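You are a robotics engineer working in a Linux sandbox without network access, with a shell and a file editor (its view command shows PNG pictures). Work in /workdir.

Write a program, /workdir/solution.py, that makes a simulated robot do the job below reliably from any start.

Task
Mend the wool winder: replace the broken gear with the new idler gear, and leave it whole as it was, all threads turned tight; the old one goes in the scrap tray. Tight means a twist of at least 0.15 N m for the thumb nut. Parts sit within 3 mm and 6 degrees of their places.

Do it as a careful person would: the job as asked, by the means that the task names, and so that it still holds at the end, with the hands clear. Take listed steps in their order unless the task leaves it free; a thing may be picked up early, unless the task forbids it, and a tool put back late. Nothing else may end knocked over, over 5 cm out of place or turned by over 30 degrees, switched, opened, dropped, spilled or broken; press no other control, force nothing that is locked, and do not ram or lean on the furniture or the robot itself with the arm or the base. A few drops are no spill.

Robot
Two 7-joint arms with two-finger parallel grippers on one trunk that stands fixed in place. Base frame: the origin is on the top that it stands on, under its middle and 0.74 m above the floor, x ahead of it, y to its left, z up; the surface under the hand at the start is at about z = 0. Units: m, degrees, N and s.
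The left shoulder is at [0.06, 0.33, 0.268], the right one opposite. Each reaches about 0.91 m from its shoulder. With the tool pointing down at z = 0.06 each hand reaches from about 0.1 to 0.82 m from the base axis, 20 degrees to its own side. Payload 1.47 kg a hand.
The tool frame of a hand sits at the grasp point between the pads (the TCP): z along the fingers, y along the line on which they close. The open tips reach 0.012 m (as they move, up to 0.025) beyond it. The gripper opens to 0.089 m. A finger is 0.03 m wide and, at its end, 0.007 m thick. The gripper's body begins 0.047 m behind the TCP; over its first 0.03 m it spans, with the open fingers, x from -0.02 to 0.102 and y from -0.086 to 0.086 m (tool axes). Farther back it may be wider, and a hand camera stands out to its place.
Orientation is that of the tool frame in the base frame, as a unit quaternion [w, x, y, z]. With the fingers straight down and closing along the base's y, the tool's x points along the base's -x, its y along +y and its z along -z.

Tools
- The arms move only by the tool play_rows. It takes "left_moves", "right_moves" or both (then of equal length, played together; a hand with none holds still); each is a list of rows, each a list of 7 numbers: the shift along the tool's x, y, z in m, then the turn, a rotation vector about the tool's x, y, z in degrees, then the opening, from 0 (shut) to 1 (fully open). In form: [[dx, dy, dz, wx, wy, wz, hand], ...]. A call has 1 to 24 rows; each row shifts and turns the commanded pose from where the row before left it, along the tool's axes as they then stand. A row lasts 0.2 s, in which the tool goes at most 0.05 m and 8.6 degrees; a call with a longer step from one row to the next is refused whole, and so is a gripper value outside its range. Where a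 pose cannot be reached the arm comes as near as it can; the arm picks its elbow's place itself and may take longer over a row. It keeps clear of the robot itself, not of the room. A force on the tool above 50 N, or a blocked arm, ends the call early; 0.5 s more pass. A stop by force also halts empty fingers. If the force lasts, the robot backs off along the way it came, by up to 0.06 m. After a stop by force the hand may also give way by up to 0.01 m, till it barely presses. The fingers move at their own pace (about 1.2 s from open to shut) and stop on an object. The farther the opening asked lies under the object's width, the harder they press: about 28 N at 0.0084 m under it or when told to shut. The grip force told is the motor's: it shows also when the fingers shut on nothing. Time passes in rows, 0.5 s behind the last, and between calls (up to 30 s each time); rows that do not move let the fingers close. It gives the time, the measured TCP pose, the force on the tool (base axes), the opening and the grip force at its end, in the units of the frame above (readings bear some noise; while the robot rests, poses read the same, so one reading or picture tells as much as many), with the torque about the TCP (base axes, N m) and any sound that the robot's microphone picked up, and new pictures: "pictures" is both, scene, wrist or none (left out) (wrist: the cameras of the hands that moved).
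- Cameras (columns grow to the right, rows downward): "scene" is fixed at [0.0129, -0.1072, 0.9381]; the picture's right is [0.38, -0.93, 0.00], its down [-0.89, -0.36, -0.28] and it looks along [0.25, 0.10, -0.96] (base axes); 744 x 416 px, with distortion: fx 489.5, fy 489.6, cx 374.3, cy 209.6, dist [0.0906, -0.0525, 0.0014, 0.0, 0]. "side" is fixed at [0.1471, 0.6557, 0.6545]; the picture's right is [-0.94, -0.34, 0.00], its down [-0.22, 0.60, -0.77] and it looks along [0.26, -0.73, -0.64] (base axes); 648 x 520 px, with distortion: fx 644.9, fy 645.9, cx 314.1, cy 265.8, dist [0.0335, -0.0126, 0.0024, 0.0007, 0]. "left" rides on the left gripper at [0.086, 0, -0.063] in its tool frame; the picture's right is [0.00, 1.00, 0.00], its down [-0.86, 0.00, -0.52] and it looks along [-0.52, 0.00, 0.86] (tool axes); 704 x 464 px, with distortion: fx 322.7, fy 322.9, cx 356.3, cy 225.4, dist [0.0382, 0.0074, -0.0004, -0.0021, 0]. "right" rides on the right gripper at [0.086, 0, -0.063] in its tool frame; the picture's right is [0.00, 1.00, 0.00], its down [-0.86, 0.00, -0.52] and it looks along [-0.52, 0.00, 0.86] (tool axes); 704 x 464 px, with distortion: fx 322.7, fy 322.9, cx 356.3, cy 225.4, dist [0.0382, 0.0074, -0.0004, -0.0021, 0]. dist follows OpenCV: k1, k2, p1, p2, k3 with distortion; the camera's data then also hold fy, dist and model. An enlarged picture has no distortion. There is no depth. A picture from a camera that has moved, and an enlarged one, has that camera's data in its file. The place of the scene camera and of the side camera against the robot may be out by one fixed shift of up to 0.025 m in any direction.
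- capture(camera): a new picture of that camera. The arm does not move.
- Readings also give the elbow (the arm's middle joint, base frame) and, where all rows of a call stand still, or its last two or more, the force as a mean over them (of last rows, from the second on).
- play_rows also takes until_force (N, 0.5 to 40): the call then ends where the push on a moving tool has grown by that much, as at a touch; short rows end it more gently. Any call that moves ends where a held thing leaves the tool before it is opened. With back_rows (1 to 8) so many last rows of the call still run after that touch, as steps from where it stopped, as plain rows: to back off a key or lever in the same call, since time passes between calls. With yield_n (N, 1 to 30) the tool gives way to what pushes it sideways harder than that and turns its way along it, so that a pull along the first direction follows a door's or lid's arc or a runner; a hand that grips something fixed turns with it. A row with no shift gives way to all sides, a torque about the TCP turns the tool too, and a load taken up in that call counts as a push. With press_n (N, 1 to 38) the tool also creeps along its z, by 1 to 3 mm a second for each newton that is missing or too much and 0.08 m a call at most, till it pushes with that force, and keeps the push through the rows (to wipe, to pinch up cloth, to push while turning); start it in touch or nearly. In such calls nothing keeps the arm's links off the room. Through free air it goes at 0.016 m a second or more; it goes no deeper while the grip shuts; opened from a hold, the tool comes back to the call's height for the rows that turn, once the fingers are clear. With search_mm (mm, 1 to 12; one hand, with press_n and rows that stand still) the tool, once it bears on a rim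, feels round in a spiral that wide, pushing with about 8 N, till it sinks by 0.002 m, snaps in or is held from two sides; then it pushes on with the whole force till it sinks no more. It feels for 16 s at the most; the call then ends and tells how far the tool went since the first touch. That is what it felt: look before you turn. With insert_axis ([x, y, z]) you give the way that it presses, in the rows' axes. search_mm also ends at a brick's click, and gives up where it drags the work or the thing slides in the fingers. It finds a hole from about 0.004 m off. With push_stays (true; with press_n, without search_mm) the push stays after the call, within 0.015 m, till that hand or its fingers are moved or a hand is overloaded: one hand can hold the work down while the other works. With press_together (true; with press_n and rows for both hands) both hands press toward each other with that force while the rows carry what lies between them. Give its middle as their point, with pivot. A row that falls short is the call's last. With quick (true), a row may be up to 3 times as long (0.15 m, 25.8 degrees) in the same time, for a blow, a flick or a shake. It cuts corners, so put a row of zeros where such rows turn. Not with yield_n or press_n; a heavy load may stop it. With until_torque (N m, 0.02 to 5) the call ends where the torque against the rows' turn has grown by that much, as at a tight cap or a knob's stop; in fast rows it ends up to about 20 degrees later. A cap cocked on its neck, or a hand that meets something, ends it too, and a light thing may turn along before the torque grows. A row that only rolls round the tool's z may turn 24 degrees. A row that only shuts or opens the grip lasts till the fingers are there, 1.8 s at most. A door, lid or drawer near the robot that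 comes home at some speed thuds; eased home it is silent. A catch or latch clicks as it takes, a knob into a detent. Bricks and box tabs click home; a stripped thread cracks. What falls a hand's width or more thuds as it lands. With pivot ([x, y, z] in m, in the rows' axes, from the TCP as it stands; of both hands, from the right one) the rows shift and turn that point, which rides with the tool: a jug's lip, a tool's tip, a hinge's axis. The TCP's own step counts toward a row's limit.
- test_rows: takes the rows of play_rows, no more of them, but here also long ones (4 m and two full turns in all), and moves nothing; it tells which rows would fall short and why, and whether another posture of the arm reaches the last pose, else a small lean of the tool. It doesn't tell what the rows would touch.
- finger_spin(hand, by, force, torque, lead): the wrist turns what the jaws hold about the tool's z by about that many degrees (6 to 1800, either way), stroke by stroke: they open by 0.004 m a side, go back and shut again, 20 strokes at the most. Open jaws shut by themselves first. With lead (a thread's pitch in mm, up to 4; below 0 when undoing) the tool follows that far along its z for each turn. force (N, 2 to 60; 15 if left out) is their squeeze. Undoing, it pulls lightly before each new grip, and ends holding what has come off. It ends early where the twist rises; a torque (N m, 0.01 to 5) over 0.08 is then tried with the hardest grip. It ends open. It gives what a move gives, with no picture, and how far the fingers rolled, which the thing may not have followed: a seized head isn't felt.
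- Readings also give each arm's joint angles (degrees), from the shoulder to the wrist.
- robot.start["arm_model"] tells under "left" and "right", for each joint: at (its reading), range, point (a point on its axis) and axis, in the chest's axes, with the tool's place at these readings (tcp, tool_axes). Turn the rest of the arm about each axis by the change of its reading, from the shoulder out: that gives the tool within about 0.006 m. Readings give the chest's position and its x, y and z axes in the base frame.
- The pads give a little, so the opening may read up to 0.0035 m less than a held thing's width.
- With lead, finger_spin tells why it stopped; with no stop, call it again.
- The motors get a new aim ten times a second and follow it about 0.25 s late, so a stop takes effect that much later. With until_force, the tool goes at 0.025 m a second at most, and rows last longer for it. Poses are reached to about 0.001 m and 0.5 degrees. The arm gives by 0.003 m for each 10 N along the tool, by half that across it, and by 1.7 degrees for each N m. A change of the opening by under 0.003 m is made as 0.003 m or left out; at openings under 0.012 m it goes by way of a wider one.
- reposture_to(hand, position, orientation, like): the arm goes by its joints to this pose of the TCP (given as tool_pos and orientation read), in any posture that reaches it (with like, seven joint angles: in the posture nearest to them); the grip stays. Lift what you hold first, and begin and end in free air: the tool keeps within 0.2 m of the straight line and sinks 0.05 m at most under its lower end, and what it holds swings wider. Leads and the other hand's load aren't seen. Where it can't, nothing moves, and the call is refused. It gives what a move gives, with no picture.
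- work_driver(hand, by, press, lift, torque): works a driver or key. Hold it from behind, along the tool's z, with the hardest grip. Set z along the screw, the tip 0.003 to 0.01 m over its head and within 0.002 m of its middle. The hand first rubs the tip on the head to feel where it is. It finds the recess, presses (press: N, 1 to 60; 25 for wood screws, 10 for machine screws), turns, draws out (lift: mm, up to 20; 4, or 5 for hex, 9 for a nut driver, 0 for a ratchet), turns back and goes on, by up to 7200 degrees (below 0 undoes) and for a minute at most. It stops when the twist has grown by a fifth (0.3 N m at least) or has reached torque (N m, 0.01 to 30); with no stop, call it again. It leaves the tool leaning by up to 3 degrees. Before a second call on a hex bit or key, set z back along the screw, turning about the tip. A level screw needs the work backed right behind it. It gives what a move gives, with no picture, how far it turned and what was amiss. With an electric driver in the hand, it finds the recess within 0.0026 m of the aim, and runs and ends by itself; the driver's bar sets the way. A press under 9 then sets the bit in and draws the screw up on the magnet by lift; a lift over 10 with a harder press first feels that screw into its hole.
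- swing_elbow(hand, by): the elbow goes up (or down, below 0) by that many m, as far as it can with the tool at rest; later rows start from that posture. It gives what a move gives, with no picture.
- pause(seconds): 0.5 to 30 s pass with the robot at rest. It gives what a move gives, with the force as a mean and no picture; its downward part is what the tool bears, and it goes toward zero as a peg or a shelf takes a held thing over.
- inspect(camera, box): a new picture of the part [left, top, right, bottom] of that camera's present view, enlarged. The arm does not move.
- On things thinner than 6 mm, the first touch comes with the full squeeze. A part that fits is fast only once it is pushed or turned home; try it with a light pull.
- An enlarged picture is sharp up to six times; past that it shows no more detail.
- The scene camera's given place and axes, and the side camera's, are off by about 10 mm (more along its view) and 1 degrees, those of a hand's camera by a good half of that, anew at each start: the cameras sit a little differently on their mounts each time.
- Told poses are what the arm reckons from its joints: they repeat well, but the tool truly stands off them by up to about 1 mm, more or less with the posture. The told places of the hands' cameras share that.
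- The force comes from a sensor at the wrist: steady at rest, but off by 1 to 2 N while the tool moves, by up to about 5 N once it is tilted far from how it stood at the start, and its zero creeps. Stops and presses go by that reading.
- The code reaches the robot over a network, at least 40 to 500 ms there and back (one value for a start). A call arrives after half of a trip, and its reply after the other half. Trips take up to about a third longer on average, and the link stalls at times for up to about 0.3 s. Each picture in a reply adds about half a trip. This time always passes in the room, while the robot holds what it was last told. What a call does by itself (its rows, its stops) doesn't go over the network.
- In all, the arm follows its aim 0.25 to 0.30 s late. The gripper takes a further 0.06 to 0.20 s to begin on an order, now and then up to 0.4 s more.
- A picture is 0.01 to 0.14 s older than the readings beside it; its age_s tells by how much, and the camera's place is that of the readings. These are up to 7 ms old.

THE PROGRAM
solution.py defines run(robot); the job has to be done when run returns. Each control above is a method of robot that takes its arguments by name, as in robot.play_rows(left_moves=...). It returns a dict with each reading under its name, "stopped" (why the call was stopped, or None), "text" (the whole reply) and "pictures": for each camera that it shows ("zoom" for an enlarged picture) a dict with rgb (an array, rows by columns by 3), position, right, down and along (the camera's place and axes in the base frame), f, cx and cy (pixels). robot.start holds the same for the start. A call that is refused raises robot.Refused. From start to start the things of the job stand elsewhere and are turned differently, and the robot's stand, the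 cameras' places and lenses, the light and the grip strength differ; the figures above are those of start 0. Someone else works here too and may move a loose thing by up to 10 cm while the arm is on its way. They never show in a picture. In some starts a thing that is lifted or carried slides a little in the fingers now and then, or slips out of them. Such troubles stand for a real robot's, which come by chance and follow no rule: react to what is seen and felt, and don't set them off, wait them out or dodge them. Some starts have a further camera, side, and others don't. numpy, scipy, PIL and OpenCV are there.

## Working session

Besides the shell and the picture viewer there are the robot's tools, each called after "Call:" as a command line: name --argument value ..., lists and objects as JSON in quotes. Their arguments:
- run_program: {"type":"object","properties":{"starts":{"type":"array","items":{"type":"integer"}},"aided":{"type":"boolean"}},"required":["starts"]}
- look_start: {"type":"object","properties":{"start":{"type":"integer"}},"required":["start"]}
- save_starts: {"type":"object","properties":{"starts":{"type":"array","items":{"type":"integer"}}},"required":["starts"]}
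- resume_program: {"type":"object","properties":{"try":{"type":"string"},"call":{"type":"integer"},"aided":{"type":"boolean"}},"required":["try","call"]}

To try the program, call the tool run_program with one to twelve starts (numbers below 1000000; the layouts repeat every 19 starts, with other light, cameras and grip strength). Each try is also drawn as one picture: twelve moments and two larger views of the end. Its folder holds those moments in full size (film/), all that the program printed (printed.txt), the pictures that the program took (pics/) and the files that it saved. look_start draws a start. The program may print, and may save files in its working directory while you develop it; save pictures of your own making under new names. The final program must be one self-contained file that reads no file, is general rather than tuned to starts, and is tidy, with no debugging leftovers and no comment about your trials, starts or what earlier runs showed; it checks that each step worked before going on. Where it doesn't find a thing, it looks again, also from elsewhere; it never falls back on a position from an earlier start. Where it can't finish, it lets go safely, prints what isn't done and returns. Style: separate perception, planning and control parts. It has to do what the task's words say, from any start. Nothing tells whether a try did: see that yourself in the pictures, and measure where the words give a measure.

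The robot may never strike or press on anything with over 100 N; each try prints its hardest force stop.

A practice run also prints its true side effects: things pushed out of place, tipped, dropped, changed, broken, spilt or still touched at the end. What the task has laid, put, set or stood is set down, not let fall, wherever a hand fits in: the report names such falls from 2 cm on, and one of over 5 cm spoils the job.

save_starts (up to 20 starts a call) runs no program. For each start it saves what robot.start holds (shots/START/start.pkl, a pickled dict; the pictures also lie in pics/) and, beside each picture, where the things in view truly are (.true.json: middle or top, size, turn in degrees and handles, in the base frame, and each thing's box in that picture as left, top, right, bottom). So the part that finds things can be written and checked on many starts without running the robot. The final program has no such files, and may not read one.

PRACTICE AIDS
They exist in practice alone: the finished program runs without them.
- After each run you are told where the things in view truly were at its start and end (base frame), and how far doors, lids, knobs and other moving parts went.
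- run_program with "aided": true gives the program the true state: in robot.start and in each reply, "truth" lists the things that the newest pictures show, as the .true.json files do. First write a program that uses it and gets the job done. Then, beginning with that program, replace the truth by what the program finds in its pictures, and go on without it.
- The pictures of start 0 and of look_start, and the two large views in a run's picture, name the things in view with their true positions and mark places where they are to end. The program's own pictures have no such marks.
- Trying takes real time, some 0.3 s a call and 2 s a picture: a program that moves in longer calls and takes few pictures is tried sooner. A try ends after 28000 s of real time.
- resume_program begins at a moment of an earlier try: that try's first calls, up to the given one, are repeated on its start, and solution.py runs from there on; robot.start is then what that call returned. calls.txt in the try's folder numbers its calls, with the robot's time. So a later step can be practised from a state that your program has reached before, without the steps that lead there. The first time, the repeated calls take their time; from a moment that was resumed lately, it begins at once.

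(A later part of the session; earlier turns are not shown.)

```bash
cd /workdir; ls -la . dev; wc -l dev/p*.py dev/_p7.py; cat dev/mkcore.sh; cat dev/p1_geometry.py dev/p2_solids.py
```

```text
.:
total 32
drwxr-xr-x  7 agent agent 4096 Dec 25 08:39 .
drwxr-xr-x 22 root  root  4096 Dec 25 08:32 ..
drwxr-xr-x  3 agent agent 4096 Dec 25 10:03 dev
drwxr-xr-x  2 agent agent 4096 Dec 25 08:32 pics
drwxr-xr-x 23 agent agent 4096 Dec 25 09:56 runs
drwxr-xr-x 21 agent agent 4096 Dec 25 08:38 shots
-rw-r--r--  1 agent agent 1045 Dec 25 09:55 solution.py
drwxr-xr-x  3 agent agent 4096 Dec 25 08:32 start0

dev:
total 7372
drwxr-xr-x 3 agent agent    4096 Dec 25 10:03 .
drwxr-xr-x 7 agent agent    4096 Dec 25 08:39 ..
-rw-r--r-- 1 agent agent    1860 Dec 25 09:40 P1.pkl
-rw-r--r-- 1 agent agent    2859 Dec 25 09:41 P2.pkl
drwxr-xr-x 2 agent agent    4096 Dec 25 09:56 __pycache__
-rw-r--r-- 1 agent agent    4409 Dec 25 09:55 _p7.py
-rw-r--r-- 1 agent agent   30451 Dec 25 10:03 core.py
-rw-r--r-- 1 agent agent    2361 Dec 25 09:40 joint.py
-rw-r--r-- 1 agent agent    4111 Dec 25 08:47 lib0.py
-rw-r--r-- 1 agent agent 1077550 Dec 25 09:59 m.png
-rw-r--r-- 1 agent agent 3235214 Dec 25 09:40 m1.png
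-rw-r--r-- 1 agent agent 3055055 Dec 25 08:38 m2.png
-rw-r--r-- 1 agent agent      57 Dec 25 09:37 mkcore.sh
-rw-r--r-- 1 agent agent     858 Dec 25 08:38 mont.py
-rw-r--r-- 1 agent agent     196 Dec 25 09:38 mount0.pkl
-rw-r--r-- 1 agent agent    2223 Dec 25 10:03 p1_geometry.py
-rw-r--r-- 1 agent agent    8417 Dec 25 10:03 p2_solids.py
-rw-r--r-- 1 agent agent    5051 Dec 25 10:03 p3_things.py
-rw-r--r-- 1 agent agent    9728 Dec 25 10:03 p4_fit.py
-rw-r--r-- 1 agent agent    5032 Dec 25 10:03 p5_find.py
-rw-r--r-- 1 agent agent    2869 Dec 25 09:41 shapes_param.py
-rw-r--r-- 1 agent agent     542 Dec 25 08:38 summ.py
-rw-r--r-- 1 agent agent     541 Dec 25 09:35 t1.py
-rw-r--r-- 1 agent agent    1430 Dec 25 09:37 t2.py
-rw-r--r-- 1 agent agent    1024 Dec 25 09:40 t3.py
-rw-r--r-- 1 agent agent    1445 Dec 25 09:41 t4.py
-rw-r--r-- 1 agent agent     613 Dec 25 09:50 t5.py
-rw-r--r-- 1 agent agent     440 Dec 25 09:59 t6.py
-rw-r--r-- 1 agent agent     986 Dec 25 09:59 t7.py
-rw-r--r-- 1 agent agent    1432 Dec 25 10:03 t8.py
-rw-r--r-- 1 agent agent    2456 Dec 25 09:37 tools.py
   84 dev/p1_geometry.py
  186 dev/p2_solids.py
  104 dev/p3_things.py
  183 dev/p4_fit.py
   99 dev/p5_find.py
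  111 dev/_p7.py
  767 total
cd /workdir/dev; cat $(ls p[0-9]*_*.py | sort) > core.py
"""Mend the wool winder: strip it down to its gears, swap the idler, and build it up again."""
from functools import cached_property

import cv2
import numpy as np
from scipy import ndimage
from scipy.spatial.transform import Rotation

MM = 0.001
UP = np.array([0.0, 0.0, 1.0])


# ======================================================================================
# Geometry: poses are 4 x 4 matrices, lengths are in m, angles in degrees
# ======================================================================================

def pose(position=(0, 0, 0), rotation=None):
    T = np.eye(4)
    T[:3, 3] = position
    if rotation is not None:
        T[:3, :3] = rotation
    return T


def turn(axis, degrees):
    """A pure rotation about 'x', 'y', 'z' or a unit vector."""
    axis = np.eye(3)['xyz'.index(axis)] if isinstance(axis, str) else np.asarray(axis, float)
    return pose(rotation=Rotation.from_rotvec(axis * np.radians(degrees)).as_matrix())


def upright(x, y, z, yaw):
    return pose((x, y, z)) @ turn('z', yaw)


def inverse(T):
    return pose(-T[:3, :3].T @ T[:3, 3], T[:3, :3].T)


def carry(T, points):
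    return np.asarray(points, float) @ T[:3, :3].T + T[:3, 3]


def shifted(T, shift):
    return pose(T[:3, 3] + shift, T[:3, :3])


def raised(T, height):
    return shifted(T, UP * height)


def nudged(T, step):
    """T shifted by step[:3] and turned about its own origin by step[3:], both in outer axes."""
    return pose(T[:3, 3] + step[:3], Rotation.from_rotvec(step[3:], degrees=True).as_matrix() @ T[:3, :3])


def difference(A, B):
    """The step that nudges A into B."""
    spin = Rotation.from_matrix(B[:3, :3] @ A[:3, :3].T).as_rotvec(degrees=True)
    return np.concatenate([B[:3, 3] - A[:3, 3], spin])


def heading(T):
    return np.degrees(np.arctan2(T[1, 0], T[0, 0]))


def lean(T):
    return np.degrees(np.arccos(np.clip(T[2, 2], -1, 1)))


def wrap(angle, period=360.0):
    return (angle + period / 2) % period - period / 2


def unit(v):
    v = np.asarray(v, float)
    return v / np.maximum(np.linalg.norm(v, axis=-1, keepdims=True), 1e-12)


def flat(T):
    return T[:2, 3]


def distance(a, b):
    return float(np.linalg.norm(np.asarray(a) - np.asarray(b)))


# ======================================================================================
# Solids: what the things look like, as edges to find and convex pieces that hide or collide
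# ======================================================================================

class Convex:
    """A convex piece between two matching polygons."""

    def __init__(self, lower, upper):
        self.corners = np.vstack([lower, upper])
        middle = self.corners.mean(axis=0)
        sides = np.cross(np.roll(lower, -1, axis=0) - lower + np.roll(upper, -1, axis=0) - upper, upper - lower)
        cap = np.cross(lower - middle, np.roll(lower, -1, axis=0) - middle).sum(axis=0)
        normals = unit(np.vstack([sides, cap, cap]))
        anchors = np.vstack([lower, lower[0], upper[0]])
        self.normals = normals * np.sign(((anchors - middle) * normals).sum(axis=1))[:, None]
        self.offsets = (self.normals * anchors).sum(axis=1)
        self.middle = middle
        self.radius = np.linalg.norm(self.corners - middle, axis=1).max()

    def clearance(self, points):
        """How far each point lies outside (a lower bound; below 0 inside)."""
        return (points @ self.normals.T - self.offsets).max(axis=1)

    def hides(self, points, eye, grow):
        """Whether the piece, grown by so much, stands between the eye and each point."""
        at_point = points @ self.normals.T - self.offsets - grow
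        at_eye = self.normals @ eye - self.offsets - grow
        with np.errstate(divide='ignore', invalid='ignore'):
            crossing = at_point / (at_point - at_eye)
        enter = np.where(at_point > 0, np.where(at_eye > 0, 2.0, crossing), 0.0).max(axis=1)
        leave = np.where((at_point <= 0) & (at_eye > 0), crossing, 1.0).min(axis=1)
        return enter < leave


def ring(radius, z, count, centre=(0, 0)):
    a = np.arange(count) * 2 * np.pi / count
    return np.column_stack([centre[0] + radius * np.cos(a), centre[1] + radius * np.sin(a), np.full(count, z)])


def lifted(outline, z):
    return np.column_stack([outline, np.full(len(outline), z)])


def box(x0, x1, y0, y1, z0, z1):
    """A box given in mm."""
    outline = np.array([[x0, y0], [x1, y0], [x1, y1], [x0, y1]]) * MM
    return Convex(lifted(outline, z0 * MM), lifted(outline, z1 * MM))


def rounded(x0, x1, half_width, radius):
    """The outline of a rectangle with round corners, in mm."""
    a = np.radians(np.linspace(0, 90, 5))
    centres = [(x1 - radius, half_width - radius), (x0 + radius, half_width - radius),
               (x0 + radius, radius - half_width), (x1 - radius, radius - half_width)]
    return np.vstack([c + radius * np.column_stack([np.cos(a + k * np.pi / 2), np.sin(a + k * np.pi / 2)])
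                      for k, c in enumerate(centres)])


def toothed(count, flank):
    """The outline of a gear with a tooth on +y; flank lists (radius, half thickness) from root to tip, in mm."""
    tooth = [(r, -w) for r, w in flank] + [(r, w) for r, w in flank[::-1]]
    angles = np.pi / 2 + np.arange(count) * 2 * np.pi / count
    return np.array([[r * np.cos(a) - w * np.sin(a), r * np.sin(a) + w * np.cos(a)] for a in angles for r, w in tooth])


def trace(loop, spacing):
    """Points along a closed polygon, and their directions."""
    spans = np.roll(loop, -1, axis=0) - loop
    counts = np.maximum(1, np.round(np.linalg.norm(spans, axis=1) / spacing)).astype(int)
    side = np.repeat(np.arange(len(loop)), counts)
    share = np.concatenate([(np.arange(n) + 0.5) / n for n in counts])
    return loop[side] + spans[side] * share[:, None], unit(spans[side])


def circle(radius, z, spacing, centre=(0, 0)):
    points = ring(radius, z, max(16, int(2 * np.pi * radius / spacing)), centre)
    return points, np.cross(UP, unit(points - [centre[0], centre[1], z]))


class Lathe:
    """A turned body: a profile of (radius, height) in mm, with sharp rims at the listed profile points."""

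    def __init__(self, profile, rims=()):
        self.profile = np.array(profile, float) * MM
        self.rims = [circle(*self.profile[i], 1.5 * MM) for i in rims]
        self.spans = [(a, b) for a, b in zip(self.profile, self.profile[1:]) if b[1] > a[1]]
        self.pieces = [Convex(ring(*a, 16), ring(*b, 16)) for a, b in self.spans]

    def edges(self, eye):
        found = list(self.rims)
        for (r0, z0), (r1, z1) in self.spans:
            grazing = (r0 + (r1 - r0) / (z1 - z0) * (eye[2] - z0)) / max(np.hypot(eye[0], eye[1]), 1e-9)
            count = int(np.hypot(r1 - r0, z1 - z0) / (1.5 * MM))
            if abs(grazing) < 0.95 and count > 1:
                for a in np.arctan2(eye[1], eye[0]) + np.arccos(grazing) * np.array([1, -1]):
                    start = np.array([r0 * np.cos(a), r0 * np.sin(a), z0])
                    span = np.array([r1 * np.cos(a), r1 * np.sin(a), z1]) - start
                    found.append((start + np.outer((np.arange(count) + 0.5) / count, span),
                                  np.tile(unit(span), (count, 1))))
        return found


class Slab:
    """A flat body: an outline between two heights, with round holes (x, y, radius), all in mm.

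    An outline that is not convex needs a core: the radius of the disc that stands in for it."""

    def __init__(self, outline, z0, z1, holes=(), core=None, spacing=2.0):
        outline = np.asarray(outline) * MM
        self.heights = (z0 * MM, z1 * MM)
        self.rims = [trace(lifted(outline, z), spacing * MM) for z in self.heights]
        self.holes = [[circle(r * MM, z, 1.0 * MM, (x * MM, y * MM)) for x, y, r in holes] for z in self.heights]
        self.convex = core is None
        solid = outline if self.convex else ring(core * MM, 0, 18)[:, :2]
        self.pieces = [Convex(*[lifted(solid, z) for z in self.heights])]

    def edges(self, eye):
        near = int(eye[2] > np.mean(self.heights))
        return [self.rims[near]] + self.holes[near] + ([self.rims[1 - near]] if self.convex else [])


class Wall:
    """A wall round a convex outline, its inner face nearer to the origin by a share; lengths in mm."""

    def __init__(self, outline, share, z0, z1):
        outer, inner = outline * MM, outline * MM * (1 - share)
        self.rims = [trace(lifted(face, z1 * MM), 3 * MM) for face in (outer, inner)]
        spans = np.stack([outer, np.roll(outer, -1, axis=0), np.roll(inner, -1, axis=0), inner], axis=1)
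        self.pieces = [Convex(lifted(span, z0 * MM), lifted(span, z1 * MM)) for span in spans]

    def edges(self, eye):
        return self.rims


class Block:
    """Convex pieces with no edges to look for."""

    def __init__(self, *pieces):
        self.pieces = pieces

    def edges(self, eye):
        return []


class Placed:
    """A solid or a whole shape, moved to a pose."""

    def __init__(self, solid, T):
        self.solid, self.pose = solid, T
        self.pieces = [Convex(*np.split(carry(T, piece.corners), 2)) for piece in solid.pieces]

    def edges(self, eye):
        return [(carry(self.pose, points), directions @ self.pose[:3, :3].T)
                for points, directions in self.solid.edges(carry(inverse(self.pose), eye))]


class Shape:
    """A rigid thing made of solids, in its own frame."""

    def __init__(self, *solids):
        self.solids = solids
        self.pieces = [piece for solid in solids for piece in solid.pieces]
        self.corners = np.vstack([piece.corners for piece in self.pieces])
        self.middle = (self.corners.min(axis=0) + self.corners.max(axis=0)) / 2
        self.radius = np.linalg.norm(self.corners - self.middle, axis=1).max()

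    def edges(self, eye):
        """Its rims and outlines as seen from the eye, each as points and their directions."""
        return [edge for solid in self.solids for edge in solid.edges(eye)]


def hidden(points, eye, bodies):
    """Which points the bodies hide; a body is (pieces, pose, margin)."""
    covered = np.zeros(len(points), bool)
    for pieces, T, margin in bodies:
        back = inverse(T)
        local, local_eye = carry(back, points), carry(back, eye)
        rays = unit(local - local_eye)
        for piece in pieces:
            miss = np.linalg.norm(np.cross(rays, piece.middle - local_eye), axis=1)
            near = np.flatnonzero(~covered & (miss < piece.radius + 2 * abs(margin)))
            if len(near):
                covered[near] = piece.hides(local[near], local_eye, margin)
    return covered
```

```bash
cd /workdir; cat dev/p3_things.py dev/p4_fit.py
```

```text
# ======================================================================================
# The things of the job. The winder's frame has its origin under the stud, x toward the crank
# ======================================================================================

def at(x=0.0, y=0.0, z=0.0):
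    """A pure shift, given in mm."""
    return pose(np.array([x, y, z]) * MM)


DRIVE_X, SPINDLE_X = 48.3, -35.6


def shaft(radius, shoulder):
    return Lathe([(radius, 30), (radius, shoulder), (5, shoulder), (5, shoulder + 9), (4.1, shoulder + 10.3)], (1, 4))


FRAME = Shape(Slab(rounded(-131.3, 118.5, 49.7, 11.5), 0, 15.5, spacing=4),
              Lathe([(4.9, 16), (4.9, 31.5), (3, 31.5), (3, 48.6), (2, 49.6)], (4,)),
              Placed(shaft(7, 58), at(DRIVE_X)), Placed(shaft(6, 56), at(SPINDLE_X)),
              *[Placed(Lathe([(5, 16), (5, 31.7)], (1,)), at(x)) for x in (-61.3, 86.8)],
              Block(box(-105, -101, -2, 2, 16, 110), box(-115, -100, -8, 8, 108, 127)))
DRIVE_GEAR = Shape(Slab(toothed(20, [(22.1, 2.0), (25.0, 1.85), (27.4, 0.9)]), 0, 12, core=22.5))
SPINDLE_GEAR = Shape(Slab(toothed(10, [(9.3, 1.7), (12.6, 1.8), (14.6, 1.0)]), 0, 12, core=10))
IDLER = Shape(Slab(toothed(18, [(19.5, 1.75), (22.3, 1.72), (24.87, 0.85)]), 0, 12, holes=[(0, 0, 6.2)], core=20))
PLATE = Shape(Slab(rounded(-69, 93, 16, 6), 0.1, 8.7, holes=[(DRIVE_X, 0, 8.3), (0, 0, 4.2), (SPINDLE_X, 0, 7.3)]))
NUT = Shape(Lathe([(7.7, 0), (7.7, 4.6), (12.05, 4.6), (12.05, 13.3), (11.4, 13.9), (3.7, 13.9)], (0, 2, 4, 5)))
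CRANK = Shape(Lathe([(10.9, 0.8), (10.9, 17), (10, 18)], (0, 1)),
              Slab(rounded(9, 36, 6.6, 1.5), 0.9, 8),
              Placed(Lathe([(5, 8), (5, 12), (7.95, 18.8), (7.95, 36.3), (5, 38.5)]), at(30)))
CONE = Shape(Lathe([(19.5, 0.8), (19.5, 16)], (0,)),
             Placed(Lathe([(14, 0), (30, 5.65), (30, 8.4), (18.9, 9.4), (14.9, 74.8), (13.5, 76.5)], (1, 2, 4)),
                    at(-9.6, 0, 19.7) @ turn('y', 18)))
TRAY = Shape(Block(*Slab(rounded(-48, 48, 48, 12), 0, 4).pieces), Wall(rounded(-50, 50, 50, 14), 0.06, 0, 18))

FULL_OPENING = 0.0888
DOWN = turn('y', 180)


def fingertip(opening):
    """How far the fingers reach beyond the TCP."""
    return np.interp(opening, [0, 0.022, 0.032, 0.05, 0.07, FULL_OPENING],
                     [0.0242, 0.0249, 0.0248, 0.0228, 0.0183, 0.0123])


def fingers(opening):
    """Pads, their backs, knuckles and links, in the tool's frame."""
    inner, tip = opening / 2 / MM, fingertip(opening) / MM
    one_side = [(16, 0, 7, tip - 42, tip), (8, 0, 15, tip - 42, tip - 9), (13, 0, 24, tip - 62, tip - 41),
                (7, 20, 38, tip - 80, tip - 51), (7, 30, 54 - inner / 4, tip - 100, tip - 63)]
    return [box(-half, half, *sorted((side * (inner + y0), side * (inner + y1))), z0, z1)
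            for half, y0, y1, z0, z1 in one_side for side in (1, -1)]


def pointing_down(position, yaw, pitch=0.0):
    """A tool pose; at yaw 0 the camera is on the side of -x, and a pitch above 0 raises it."""
    return upright(*position, yaw) @ DOWN @ turn('y', pitch)


def twist(T):
    """The tool's yaw about the vertical, with its lean taken out."""
    _, _, z, w = Rotation.from_matrix((T @ DOWN)[:3, :3]).as_quat()
    return wrap(np.degrees(2 * np.arctan2(z, w)))


class Thing:
    """A thing to be found: its shape and tint, and the turn about its axis after which it looks the same."""

    def __init__(self, name, shape, tint, period, tinted=None):
        self.name, self.shape, self.tint, self.period = name, shape, tint, period
        self.tinted = tinted or shape
        self.pose = None
        self.last_seen = None

    def lose(self):
        if self.pose is not None:
            self.last_seen, self.pose = flat(self.pose), None


class Part(Thing):
    """A part of the winder: its seat there, and its width and the TCP's place where it is held."""

    def __init__(self, name, shape, tint, period, seat, width, tcp, fixing=None):
        super().__init__(name, shape, tint, period)
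        self.seat, self.width, self.fixing = seat, width * MM, fixing
        self.grip = pointing_down(np.array(tcp) * MM, 180)
        self.seated = False
        self.home = None


def make_parts():
    return [Part('cone', CONE, 'red', 360, at(SPINDLE_X, 0, 56), 35.3, (2.6, 0, 69), 'click'),
            Part('crank', CRANK, 'red', 360, at(DRIVE_X, 0, 58), 22, (0, 0, 27), 'click'),
            Part('thumb nut', NUT, 'yellow', 0, at(0, 0, 41), 23.6, (0, 0, 29), 'thread'),
            Part('bridge plate', PLATE, 'pale', 360, at(0, 0, 32), 32, (12, 0, 27)),
            Part('broken gear', IDLER, 'yellow', 20, at(0, 0, 18), 49.6, (0, 0, 25.3)),
            Part('new gear', IDLER, 'pale', 20, at(0, 0, 18), 49, (0, 0, 25.3))]


def winder_with(parts):
    """The winder's frame and its two black gears, with these parts on their seats."""
    return Shape(FRAME, Placed(DRIVE_GEAR, at(DRIVE_X, 0, 18)), Placed(SPINDLE_GEAR, at(SPINDLE_X, 0, 18) @ turn('z', 90)),
                 *[Placed(part.shape, part.seat) for part in parts])


# ======================================================================================
# Perception: cameras, and fitting shapes to the edges in their pictures
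# ======================================================================================

class Mount:
    """What is learnt about a camera: its true place as a step in its own axes, and the bench's colour in it."""

    def __init__(self):
        self.step = np.zeros(6)
        self.bench = None


class View:
    """One picture, with its camera and the bodies, such as fingers, that stand in it."""

    def __init__(self, picture, mount=None, blockers=()):
        axes = np.column_stack([picture['right'], picture['down'], picture['along']])
        self.told = pose(picture['position'], Rotation.from_matrix(axes).as_matrix())
        self.mount = mount or Mount()
        self.blockers = list(blockers)
        self.rgb = np.asarray(picture['rgb'])
        self.size = np.array(self.rgb.shape[1::-1])
        self.focal = np.array([picture['f'], picture.get('fy', picture['f'])])
        self.centre = np.array([picture['cx'], picture['cy']])
        self.dist = np.asarray(picture.get('dist', np.zeros(5)), float)

    @cached_property
    def channels(self):
        """Brightness and two colour differences, to find edges in."""
        red, green, blue = np.sqrt(self.rgb.astype(np.float32) / 255).transpose(2, 0, 1)
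        return np.dstack([(red + green + blue) / 3, 2 * (red - green), 1.4 * (green - blue)])

    @cached_property
    def tints(self):
        """Masks of the pixels by tint. Colours count against the bench's, the commonest in a camera's first view."""
        level = np.log(cv2.GaussianBlur(self.rgb.astype(np.float32), (0, 0), 0.9) + 8)
        chroma = level[..., [0, 2]] - level[..., [1]]
        if self.mount.bench is None:
            counts, a, b = np.histogram2d(*chroma.reshape(-1, 2).T, bins=100, range=[[-1, 1], [-1, 1]])
            i, j = np.unravel_index(ndimage.gaussian_filter(counts, 1.0).argmax(), counts.shape)
            self.mount.bench = np.array([a[i], b[j]]) + 0.01
        redder, bluer = (chroma - self.mount.bench).transpose(2, 0, 1)
        bench = np.hypot(redder / 0.07, bluer / 0.14) < 1
        red = redder > 0.62
        yellow = ~red & (bluer < -0.05 - 0.7 * np.maximum(redder, 0.25))
        pale = ~bench & ~yellow & (redder < 0.27) & (level[..., 1] > np.log(60))
        return {'bench': bench, 'any': ~bench, 'red': red, 'yellow': yellow, 'pale': pale}

    @property
    def camera(self):
        return self.told @ nudged(np.eye(4), self.mount.step)

    @property
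    def eye(self):
        return self.camera[:3, 3]

    def project(self, points, camera=None):
        local = carry(inverse(self.camera if camera is None else camera), np.atleast_2d(points))
        depth = np.maximum(local[:, 2], 1e-4)
        x, y = np.clip(local[:, 0] / depth, -1.6, 1.6), np.clip(local[:, 1] / depth, -1.6, 1.6)
        k1, k2, p1, p2, k3 = self.dist
        r2 = x * x + y * y
        scale = 1 + r2 * (k1 + r2 * (k2 + r2 * k3))
        return self.centre + self.focal * np.column_stack([x * scale + 2 * p1 * x * y + p2 * (r2 + 2 * x * x),
                                                           y * scale + p1 * (r2 + 2 * y * y) + 2 * p2 * x * y])

    def covered(self, bodies):
        """The mask of the pixels that the bodies cover."""
        columns, rows = np.meshgrid(*[np.arange(1.5, n, 4) for n in self.size])
        matrix = np.array([[self.focal[0], 0, self.centre[0]], [0, self.focal[1], self.centre[1]], [0, 0, 1]])
        plain = cv2.undistortPoints(np.dstack([columns, rows]).reshape(-1, 1, 2), matrix, self.dist)[:, 0]
        coarse = hidden(carry(self.camera, 2 * lifted(plain, 1.0)), self.eye, bodies).reshape(rows.shape)
        return cv2.resize(coarse.astype(np.uint8), tuple(self.size), interpolation=cv2.INTER_NEAREST) > 0

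    def inside(self, pixels, border=0):
        return np.all((pixels >= border) & (pixels <= self.size - 1 - border), axis=-1)

    def pixels_per_metre(self, point):
        return self.focal[0] / max(carry(inverse(self.camera), point)[2], 0.02)


def sample(image, pixels, border=cv2.BORDER_REPLICATE):
    """The image's values at an array of pixel places, of two or three dimensions."""
    places = np.asarray(pixels, np.float32)
    grid = places.reshape(len(places), -1, 2)
    values = cv2.remap(image, grid, None, cv2.INTER_LINEAR, borderMode=border)
    return values.reshape(places.shape[:-1] + image.shape[2:])


class Match:
    """The edge points of a shape in one view, each with the picture's edge nearest to it."""

    def __init__(self, view, shape, T, others, reach):
        self.view = view
        points, tangents = map(np.vstack, zip(*shape.edges(carry(inverse(T), view.eye))))
        world = carry(T, points)
        pixels = view.project(world)
        along = view.project(world + 1e-4 * tangents @ T[:3, :3].T) - pixels
        scale = view.pixels_per_metre(carry(T, shape.middle))
        keep = np.flatnonzero(view.inside(pixels, 4) & (np.linalg.norm(along, axis=1) > 2e-5 * scale))
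        bodies = [(shape.pieces, T, -0.25 * MM)] + [(s.pieces, S, 0.5 * MM) for s, S in others] + view.blockers
        keep = keep[~hidden(world[keep], view.eye, bodies)]
        self.index, self.points, self.pixels = keep, points[keep], pixels[keep]
        self.normals = unit(along[keep]) @ [[0, 1], [-1, 0]]
        self.noise = np.hypot(0.4, 0.12 * MM * scale)
        self.scale = scale
        self.offsets, self.strength = np.zeros((2, len(keep)))
        if len(keep):
            self._search(max(2.5, reach * scale))
        self.targets = self.pixels + self.normals * self.offsets[:, None]

    def _search(self, reach):
        stride = max(0.5, reach / 14)
        steps = np.arange(-np.ceil(reach / stride) - 4, np.ceil(reach / stride) + 5) * stride
        across = self.pixels[:, None] + steps[None, :, None] * self.normals[:, None]
        sideways = (self.normals @ [[0, 1], [-1, 0]])[:, None] * max(0.8, 0.25 * MM * self.scale)
        profile = np.mean([sample(self.view.channels, across + k * sideways) for k in (-2, -1, 0, 1, 2)], axis=0)
        width = max(1.0, 0.8 / stride)
        slope = np.linalg.norm(ndimage.gaussian_filter1d(profile, width, axis=1, order=1), axis=2) * width
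        left, middle, right = slope[:, :-2], slope[:, 1:-1], slope[:, 2:]
        merit = middle / (middle + 0.03) * np.exp(-0.5 * (steps[1:-1] / (0.7 * reach)) ** 2)
        merit *= (middle >= left) & (middle > right) & (np.abs(steps[1:-1]) <= reach)
        best = (np.arange(len(merit)), merit.argmax(axis=1))
        peak = 0.5 * (left[best] - right[best]) / np.minimum(left[best] - 2 * middle[best] + right[best], -1e-9)
        self.offsets = steps[1:-1][best[1]] + np.clip(peak, -1, 1) * stride
        self.strength = np.clip((middle[best] - 0.004) / 0.012, 0, 1) * (merit[best] > 0)

    def misfit(self, T, camera):
        """How far each point lies off its picture edge, in units of the noise."""
        pixels = self.view.project(carry(T, self.points), camera)
        return ((pixels - self.targets) * self.normals).sum(axis=1) / self.noise


class Fit:
    """A fitted pose; score is the share of the edges in sight that lie on picture edges."""

    def __init__(self, T, matches):
        self.pose = T
        self.count = sum(len(m.points) for m in matches)
        on_edge = sum((m.strength * (np.abs(m.offsets) < 2.5 * m.noise)).sum() for m in matches)
        self.score = on_edge / (self.count + 15)


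ON_TOP = (0.02, 0.02, 1e-6, 1e-4, 1e-4, 20)     # how freely a pose may change: sliding on a level top
LOOSE = (0.02, 0.02, 0.02, 20, 20, 20)
MOUNT_PLAY = np.array([0.005, 0.005, 0.009, 0.7, 0.7, 0.7])
PROBE = np.array([1e-5, 1e-5, 1e-5, 1e-2, 1e-2, 1e-2])


def fit_shape(views, shape, guess, freedom=ON_TOP, reaches=(4, 2.5, 1.5, 1, 0.7, 0.7), others=(), mount=None):
    """Move the shape from the guess until its edges lie on those of the pictures.

    The edges are sought within each of the reaches (mm) in turn. A mount that is given is fitted too."""
    def misfits(state, matches):
        T = nudged(guess, state[:6])
        return np.concatenate([m.misfit(T, m.view.told @ nudged(np.eye(4), state[6:]) if m.view.mount is mount
                                        else cameras[m.view]) for m in matches])

    state = np.concatenate([np.zeros(6), mount.step if mount else []])
    spread = np.concatenate([freedom, MOUNT_PLAY if mount else []])
    probes = np.diag(np.tile(PROBE, 2)[:len(state)])
    cameras = {view: view.camera for view in views}
    for reach in reaches:
        matches = [Match(view, shape, nudged(guess, state[:6]), others, reach * MM) for view in views]
        strength = np.concatenate([m.strength for m in matches])
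        if strength.sum() < 8:
            break
        tolerance = np.concatenate([np.full(len(m.points), max(1.2, 0.3 * reach * MM * m.scale / m.noise))
                                    for m in matches])
        error = misfits(state, matches)
        slopes = np.column_stack([(misfits(state + probe, matches) - error) / probe.sum() for probe in probes])
        change = np.zeros(len(state))
        for _ in range(8):
            weight = strength / (1 + ((error + slopes @ change) / tolerance) ** 2) ** 2 / (2 * tolerance) ** 2
            change = -np.linalg.solve(slopes.T @ (slopes * weight[:, None]) + np.diag(spread ** -2.0),
                                      slopes.T @ (weight * error) + state * spread ** -2.0)
        state = state + change
        if mount:
            mount.step = state[6:]
    T = nudged(guess, state[:6])
    return Fit(T, [Match(view, shape, T, others, 0.7 * MM) for view in views])
```

```bash
cd /workdir; cat dev/p5_find.py dev/_p7.py dev/t8.py dev/tools.py; cat solution.py
```

```text
# ======================================================================================
# Perception: finding things by their outlines and tints
# ======================================================================================

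class Grid:
    """Square cells on a level plane; the first index runs along x."""

    def __init__(self, low, high, cell):
        self.low, self.cell = np.asarray(low, float), cell
        self.shape = tuple(np.ceil((np.asarray(high) - self.low) / cell).astype(int) + 1)

    def points(self, z):
        i, j = np.indices(self.shape)
        return np.dstack([self.low[0] + i * self.cell, self.low[1] + j * self.cell, np.full(self.shape, z)])

    def index(self, points):
        cells = np.rint((points[..., :2] - self.low) / self.cell).astype(int)
        return np.clip(cells[..., 0], 0, self.shape[0] - 1), np.clip(cells[..., 1], 0, self.shape[1] - 1)

    def fill(self, image, points, value):
        """Paint the convex hull of the points."""
        corners = np.rint((points[:, 1::-1] - self.low[::-1]) / self.cell * 16).astype(np.int32)
        cv2.fillConvexPoly(image, cv2.convexHull(corners), value, shift=4)

    def redraw(self, view, image, z):
        """The view's image as it falls on the cells at that height; 0 outside the picture."""
        pixels = view.project(self.points(z).reshape(-1, 3)).reshape(self.shape + (2,))
        return sample(image.astype(np.float32), pixels, cv2.BORDER_CONSTANT)


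def disc(radius):
    return cv2.getStructuringElement(cv2.MORPH_ELLIPSE, (2 * int(round(radius)) + 1,) * 2)


def stencil(shape, T, eye, z, cell):
    """Weights that add up to 1 over the shape's outline, as the eye sees it on a plane, and to -1 just around it."""
    def fallen(points):
        return (eye + (points - eye) * (z - eye[2]) / (points[:, 2:] - eye[2]))[:, :2] - flat(T)

    band = max(2, 0.006 / cell)
    half = (np.ceil(np.abs(fallen(carry(T, shape.corners))).max() / cell) + band + 2) * cell
    grid = Grid((-half, -half), (half - cell / 2,) * 2, cell)
    inside = np.zeros(grid.shape, np.uint8)
    for piece in shape.pieces:
        grid.fill(inside, fallen(carry(T, piece.corners)), 1)
    around = cv2.dilate(inside, disc(band + 1)) - cv2.dilate(inside, disc(1))
    return (inside / inside.sum() - around / around.sum()).astype(np.float32)


class Search:
    """Where in one view a thing could be, by how well its outline covers pixels of its tint and stands out."""

    def __init__(self, view, thing, known):
        self.view, self.thing = view, thing
        blocked = view.covered(view.blockers)
        self.evidence = []
        for tint, shape in (('any', thing.shape), (thing.tint, thing.tinted)):
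            explained = view.covered([(other.shape.pieces, other.pose, 0.002) for other in known
                                      if tint in ('any', other.tint)])
            self.evidence.append((np.where(blocked | explained, 0, np.where(view.tints[tint], 0.5, -0.5)), shape))

    def scan(self, centre, span, stances):
        """For the cells round the centre, the best merit of the stances (poses over the origin) and which has it."""
        shape = self.thing.shape
        cell = float(np.clip(shape.radius / 20, 0.001, 0.004))
        z = np.mean([carry(stance, shape.middle)[2] for stance in stances])
        grid = Grid(centre - span - 2 * shape.radius, centre + span + 2 * shape.radius, cell)
        merits = np.zeros((len(stances),) + grid.shape, np.float32)
        for image, shape in self.evidence:
            plan = grid.redraw(self.view, image, z)
            for merit, stance in zip(merits, stances):
                weights = stencil(shape, shifted(stance, [*centre, 0]), self.view.eye, z, cell)
                merit += cv2.filter2D(plan, -1, weights, borderType=cv2.BORDER_CONSTANT) / 2
        places = grid.points(0.0)
        merits[:, np.abs(places[..., :2] - centre).max(axis=2) > span] = 0
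        return places, merits

    def candidates(self, centre, span, stances, count=3):
        """The likeliest poses, each with its merit (1 at best)."""
        places, merits = self.scan(np.asarray(centre, float), span, stances)
        best = merits.max(axis=0)
        found = []
        for _ in range(count):
            peak = np.unravel_index(best.argmax(), best.shape)
            if best[peak] < 0.2:
                break
            best[np.linalg.norm(places - places[peak], axis=2) < self.thing.shape.radius] = 0
            near, local = self.scan(places[peak][:2], 0.01 + 0.4 * self.thing.shape.radius, stances)
            k, i, j = np.unravel_index(local.argmax(), local.shape)
            found.append((float(local[k, i, j]), shifted(stances[k], near[i, j])))
        return sorted(found, key=lambda pair: -pair[0])


def stances_of(thing, z=0.0):
    """The thing standing over the origin at that height, at every turn that looks different."""
    stride = 5 if thing.period == 20 else 7.5
    return [upright(0, 0, z, yaw) for yaw in np.arange(0, max(thing.period, 1), stride)]


# ======================================================================================
# Control: one hand's moves, its touch and its camera
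# ======================================================================================

class Setback(Exception):
    """A step didn't work out; it may be tried again."""


class Link:
    """The robot, and its newest readings."""

    def __init__(self, robot):
        self.robot, self.reply = robot, robot.start

    def ask(self, control, **arguments):
        try:
            return getattr(self.robot, control)(**arguments)
        except self.robot.Refused as refusal:
            raise Setback(f'the robot refused {control}: {refusal}') from None

    def act(self, control, **arguments):
        self.reply = self.ask(control, **arguments)
        return self.reply


FULL_OPENING = 0.0888
DOWN = turn('y', 180)


def pointing_down(position, yaw, pitch=0.0):
    """A tool pose; at yaw 0 the camera is on the side of -x, and a pitch above 0 raises it."""
    return upright(*position, yaw) @ DOWN @ turn('y', pitch)


def twist(T):
    """The tool's yaw about the vertical, with its lean taken out."""
    _, _, z, w = Rotation.from_matrix((T @ DOWN)[:3, :3]).as_quat()
    return wrap(np.degrees(2 * np.arctan2(z, w)))


class Hand:
    def __init__(self, link, side):
        self.link, self.side = link, side
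        start = link.robot.start
        model = start['arm_model'][side]
        self.shoulder = np.add(model['point'][1], start['chest position'])
        sense = np.sign(model['axis'][6][2])
        self.easy_yaw = twist(self.tool) - self._bearing(self.tool) - sense * model['at'][6]
        self.camera = inverse(self.tool) @ View(start['pictures'][side]).told
        self.opening = self.width
        self.mount = Mount()
        self.zero = np.zeros(6)

    def read(self, name):
        return self.link.reply[f'{self.side}_{name}']

    @property
    def tool(self):
        w, x, y, z = self.read('orientation')
        return pose(self.read('tool_pos'), Rotation.from_quat([x, y, z, w]).as_matrix())

    @property
    def width(self):
        return self.read('grip_width')

    def _bearing(self, T):
        wrist = T[:3, 3] - 0.15 * T[:3, 2] - self.shoulder
        return np.degrees(np.arctan2(wrist[1], wrist[0]))

    def wrist_turn(self, T):
        """About how far the last joint stands from the middle of its range at that pose."""
        return wrap(twist(T) - self._bearing(T) - self.easy_yaw)

    def trail(self, start, goal, step=0.04):
        """Poses from start to goal, a row apart; the wrist turns the way that its range allows."""
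        spin = self.wrist_turn(goal) - self.wrist_turn(start) + wrap(self._bearing(goal) - self._bearing(start))
        if abs(wrap(spin)) < 25:
            spin = wrap(spin)
        rest = difference(start, pose(goal[:3, 3], (turn('z', -spin) @ goal)[:3, :3]))
        count = int(np.ceil(max(np.linalg.norm(rest[:3]) / step, (abs(spin) + np.linalg.norm(rest[3:])) / 8.4, 1)))
        poses = [nudged(start, rest * k / count) for k in range(1, count + 1)]
        return [nudged(T, [0, 0, 0, 0, 0, spin * (k + 1) / count]) for k, T in enumerate(poses)]

    def rows(self, goals, step=0.04, start=None):
        poses = [self.tool if start is None else start]
        for goal in goals:
            poses += self.trail(poses[-1], goal, step)
        return [self.row(difference(np.eye(4), inverse(a) @ b)) for a, b in zip(poses, poses[1:])]

    def row(self, step=(0,) * 6, opening=None):
        share = (self.opening if opening is None else opening) / FULL_OPENING
        return [float(v) for v in step] + [float(np.clip(share, 0, 1))]

    def play(self, rows, **options):
        """Play the rows; gives the reason if they were stopped."""
        for first in range(0, len(rows), 24):
            stopped = self.link.act('play_rows', **{f'{self.side}_moves': rows[first:first + 24]}, **options)['stopped']
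            if stopped:
                return stopped
        return None

    def go(self, *goals, step=0.04):
        return self.play(self.rows(goals, step) + [self.row()])

    def viewpoint(self, point, yaw, pitch, distance):
        """The tool pose from which the camera looks at the point."""
        T = pointing_down((0, 0, 0), yaw, pitch)
        camera = T @ self.camera
        return shifted(T, point - distance * camera[:3, 2] - camera[:3, 3])
import sys,glob,time,json,pickle; sys.path.insert(0,'dev')
from tools import *; from core import *; from mont import mont
np.set_printoptions(suppress=True,precision=3,linewidth=160)
def views_of(run,s):
    st=pickle.load(open(f'shots/{s}/start.pkl','rb')); out={}
    for h in('left','right'):
        w,x,y,z=st[h+'_orientation']; cam=inverse(pose(st[h+'_tool_pos'],Rotation.from_quat([x,y,z,w]).as_matrix()))@View(st['pictures'][h]).told
        m=Mount(); out[h]=[]
        for f in sorted(glob.glob(f'runs/{run}/pics/*_{h}.png'))[1:]:
            v=View(loadpic(f),m); v.blockers=[(fingers(0.0888),v.told@inverse(cam),0.005)]; out[h].append(v)
        out[h+'cam']=cam
    return out
if __name__=='__main__':
  for s in (2,4,8,10,11,14):
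    V=views_of(f'017_start{s}',s); tr=json.load(open(f'runs/017_start{s}/truth.json'))
    parts=make_parts(); W=Thing('winder',winder_with(parts[:5]),'red',360,Shape(*[Placed(p.shape,p.seat) for p in parts[:2]]))
    print(s,V['rightcam'][:3,3],V['leftcam'][:3,3],'true',tr['thumb nut']['centre'][:2],tr['idler gear']['centre'][:2],tr['scrap tray']['centre'][:2])
    for th in (W,parts[5],Thing('tray',TRAY,'pale',90)):
        for v in (V['left'][0],V['right'][0]):
            t=time.time(); c=Search(v,th,[]).candidates(v.eye[:2],0.35,stances_of(th))
            print('  ',th.name,'%.1fs'%(time.time()-t),[(round(m,2),*np.round(flat(T),3).tolist(),round(heading(T))) for m,T in c])
import json,cv2,numpy as np,glob
def loadpic(f):
    d=json.load(open(f[:-4]+'.json'))
    d={k:(np.array(v) if isinstance(v,list) else v) for k,v in d.items()}
    d['rgb']=cv2.imread(f)[:,:,::-1].copy(); return d
def rect(view,O,U,V,ur,vr,res,grid=10):
    us=np.arange(ur[0],ur[1],res); vs=np.arange(vr[1],vr[0],-res)
    uu,vv=np.meshgrid(us,vs)
    P=np.array(O)+(uu[...,None]*np.array(U)+vv[...,None]*np.array(V))*0.001
    px=view.project(P.reshape(-1,3)).reshape(*uu.shape,2).astype(np.float32)
    im=cv2.remap(view.rgb[:,:,::-1].copy(),px[...,0],px[...,1],cv2.INTER_CUBIC)
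    im=np.clip(255*(im/255.)**0.7,0,255).astype(np.uint8)
    ov=im.copy()
    for u in range(int(np.ceil(ur[0]/grid))*grid,int(ur[1]),grid):
        x=int(round((u-ur[0])/res)); cv2.line(ov,(x,0),(x,im.shape[0]),(255,255,0),1)
    for v in range(int(np.ceil(vr[0]/grid))*grid,int(vr[1]),grid):
        y=int(round((vr[1]-v)/res)); cv2.line(ov,(0,y),(im.shape[1],y),(255,255,0),1)
    im=cv2.addWeighted(im,0.7,ov,0.3,0)
    for u in range(int(np.ceil(ur[0]/grid))*grid,int(ur[1]),grid):
        cv2.putText(im,str(u),(int((u-ur[0])/res)-10,12),0,0.38,(0,255,255),1)
    for v in range(int(np.ceil(vr[0]/grid))*grid,int(vr[1]),grid):
        cv2.putText(im,str(v),(0,int((vr[1]-v)/res)+4),0,0.38,(0,255,255),1)
    return im
def overlay(view,items,scale=1.0,reach=0.7):
    import core
    im=view.rgb[:,:,::-1].copy()
    im=np.clip(255*(im/255.)**0.75,0,255).astype(np.uint8)
    if scale!=1: im=cv2.resize(im,None,fx=scale,fy=scale,interpolation=cv2.INTER_CUBIC)
    for i,(shape,T) in enumerate(items):
        m=core.Match(view,shape,T,[it for j,it in enumerate(items) if j!=i],reach*0.001)
        for p,o,s in zip(m.pixels,m.offsets,m.strength):
            q=((p+0.5)*scale-0.5)*16
            cv2.circle(im,(int(q[0]),int(q[1])),12,(0,255,0) if s>0.5 and abs(o)<2.5*m.noise else (255,0,255),-1,cv2.LINE_AA,4)
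    return im
def tip(w): return float(np.interp(w,[0,0.022,0.032,0.05,0.07,0.0888],[0.0242,0.0249,0.0248,0.0228,0.0183,0.0123]))
def fingers_of(pic,w):
    import core
    cam=core.View(pic).told
    a=np.radians(31.05)
    M=core.pose((0.086,0,-0.063),np.array([[0,1,0],[-np.cos(a),0,-np.sin(a)],[-np.sin(a),0,np.cos(a)]]).T)
    tool=cam@core.inverse(M); h=w*500; t=tip(w)*1000
    ps=[core.box(-15.5,15.5,*sorted((s*h,s*(h+8))),-60,t) for s in(1,-1)]+[core.box(-15.5,15.5,*sorted((s*h,s*(h+25))),-60,t-15) for s in(1,-1)]
    return [(ps,tool,0.002)]
import sys,time,json,pickle; sys.path.insert(0,'/workdir/dev')
from core import *
def run(robot):
    link=Link(robot); L,R=Hand(link,'left'),Hand(link,'right')
    tr={t['name']:t for t in robot.start.get('truth',[])}
    def cap(h): 
        r=robot.capture(camera=h.side)
        for t in r.get('truth',[]): tr.setdefault(t['name'],t)
        print(h.side,np.round(h.tool[:3,3],3),h.read('joint angles'),round(h.wrist_turn(h.tool)))
    def go(h,*T):
        s=h.go(*T)
        if s or 'reach' in link.reply['text']: print('!!',s,link.reply['text'][-300:])
    go(L,L.viewpoint([0.25,0.2,0],0,25,0.45)); go(R,R.viewpoint([0.25,-0.18,0],0,25,0.45))
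    cap(L); cap(R)
    X,Y=tr['thumb nut']['centre'][:2]
    go(R,R.viewpoint([0.35,-0.35,0],-45,25,0.42)); cap(R)
    for yaw in (0,75): go(L,L.viewpoint([X,Y,0.04],yaw,15,0.34)); cap(L)
    go(L,L.viewpoint([0.3,0.38,0],45,25,0.45)); cap(L)
    for yaw,pitch in ((20,5),(-45,25),(-90,0),(-135,15)): go(R,R.viewpoint([X,Y,0.04],yaw,pitch,0.3)); cap(R)
    json.dump(tr,open('truth.json','w'))
```

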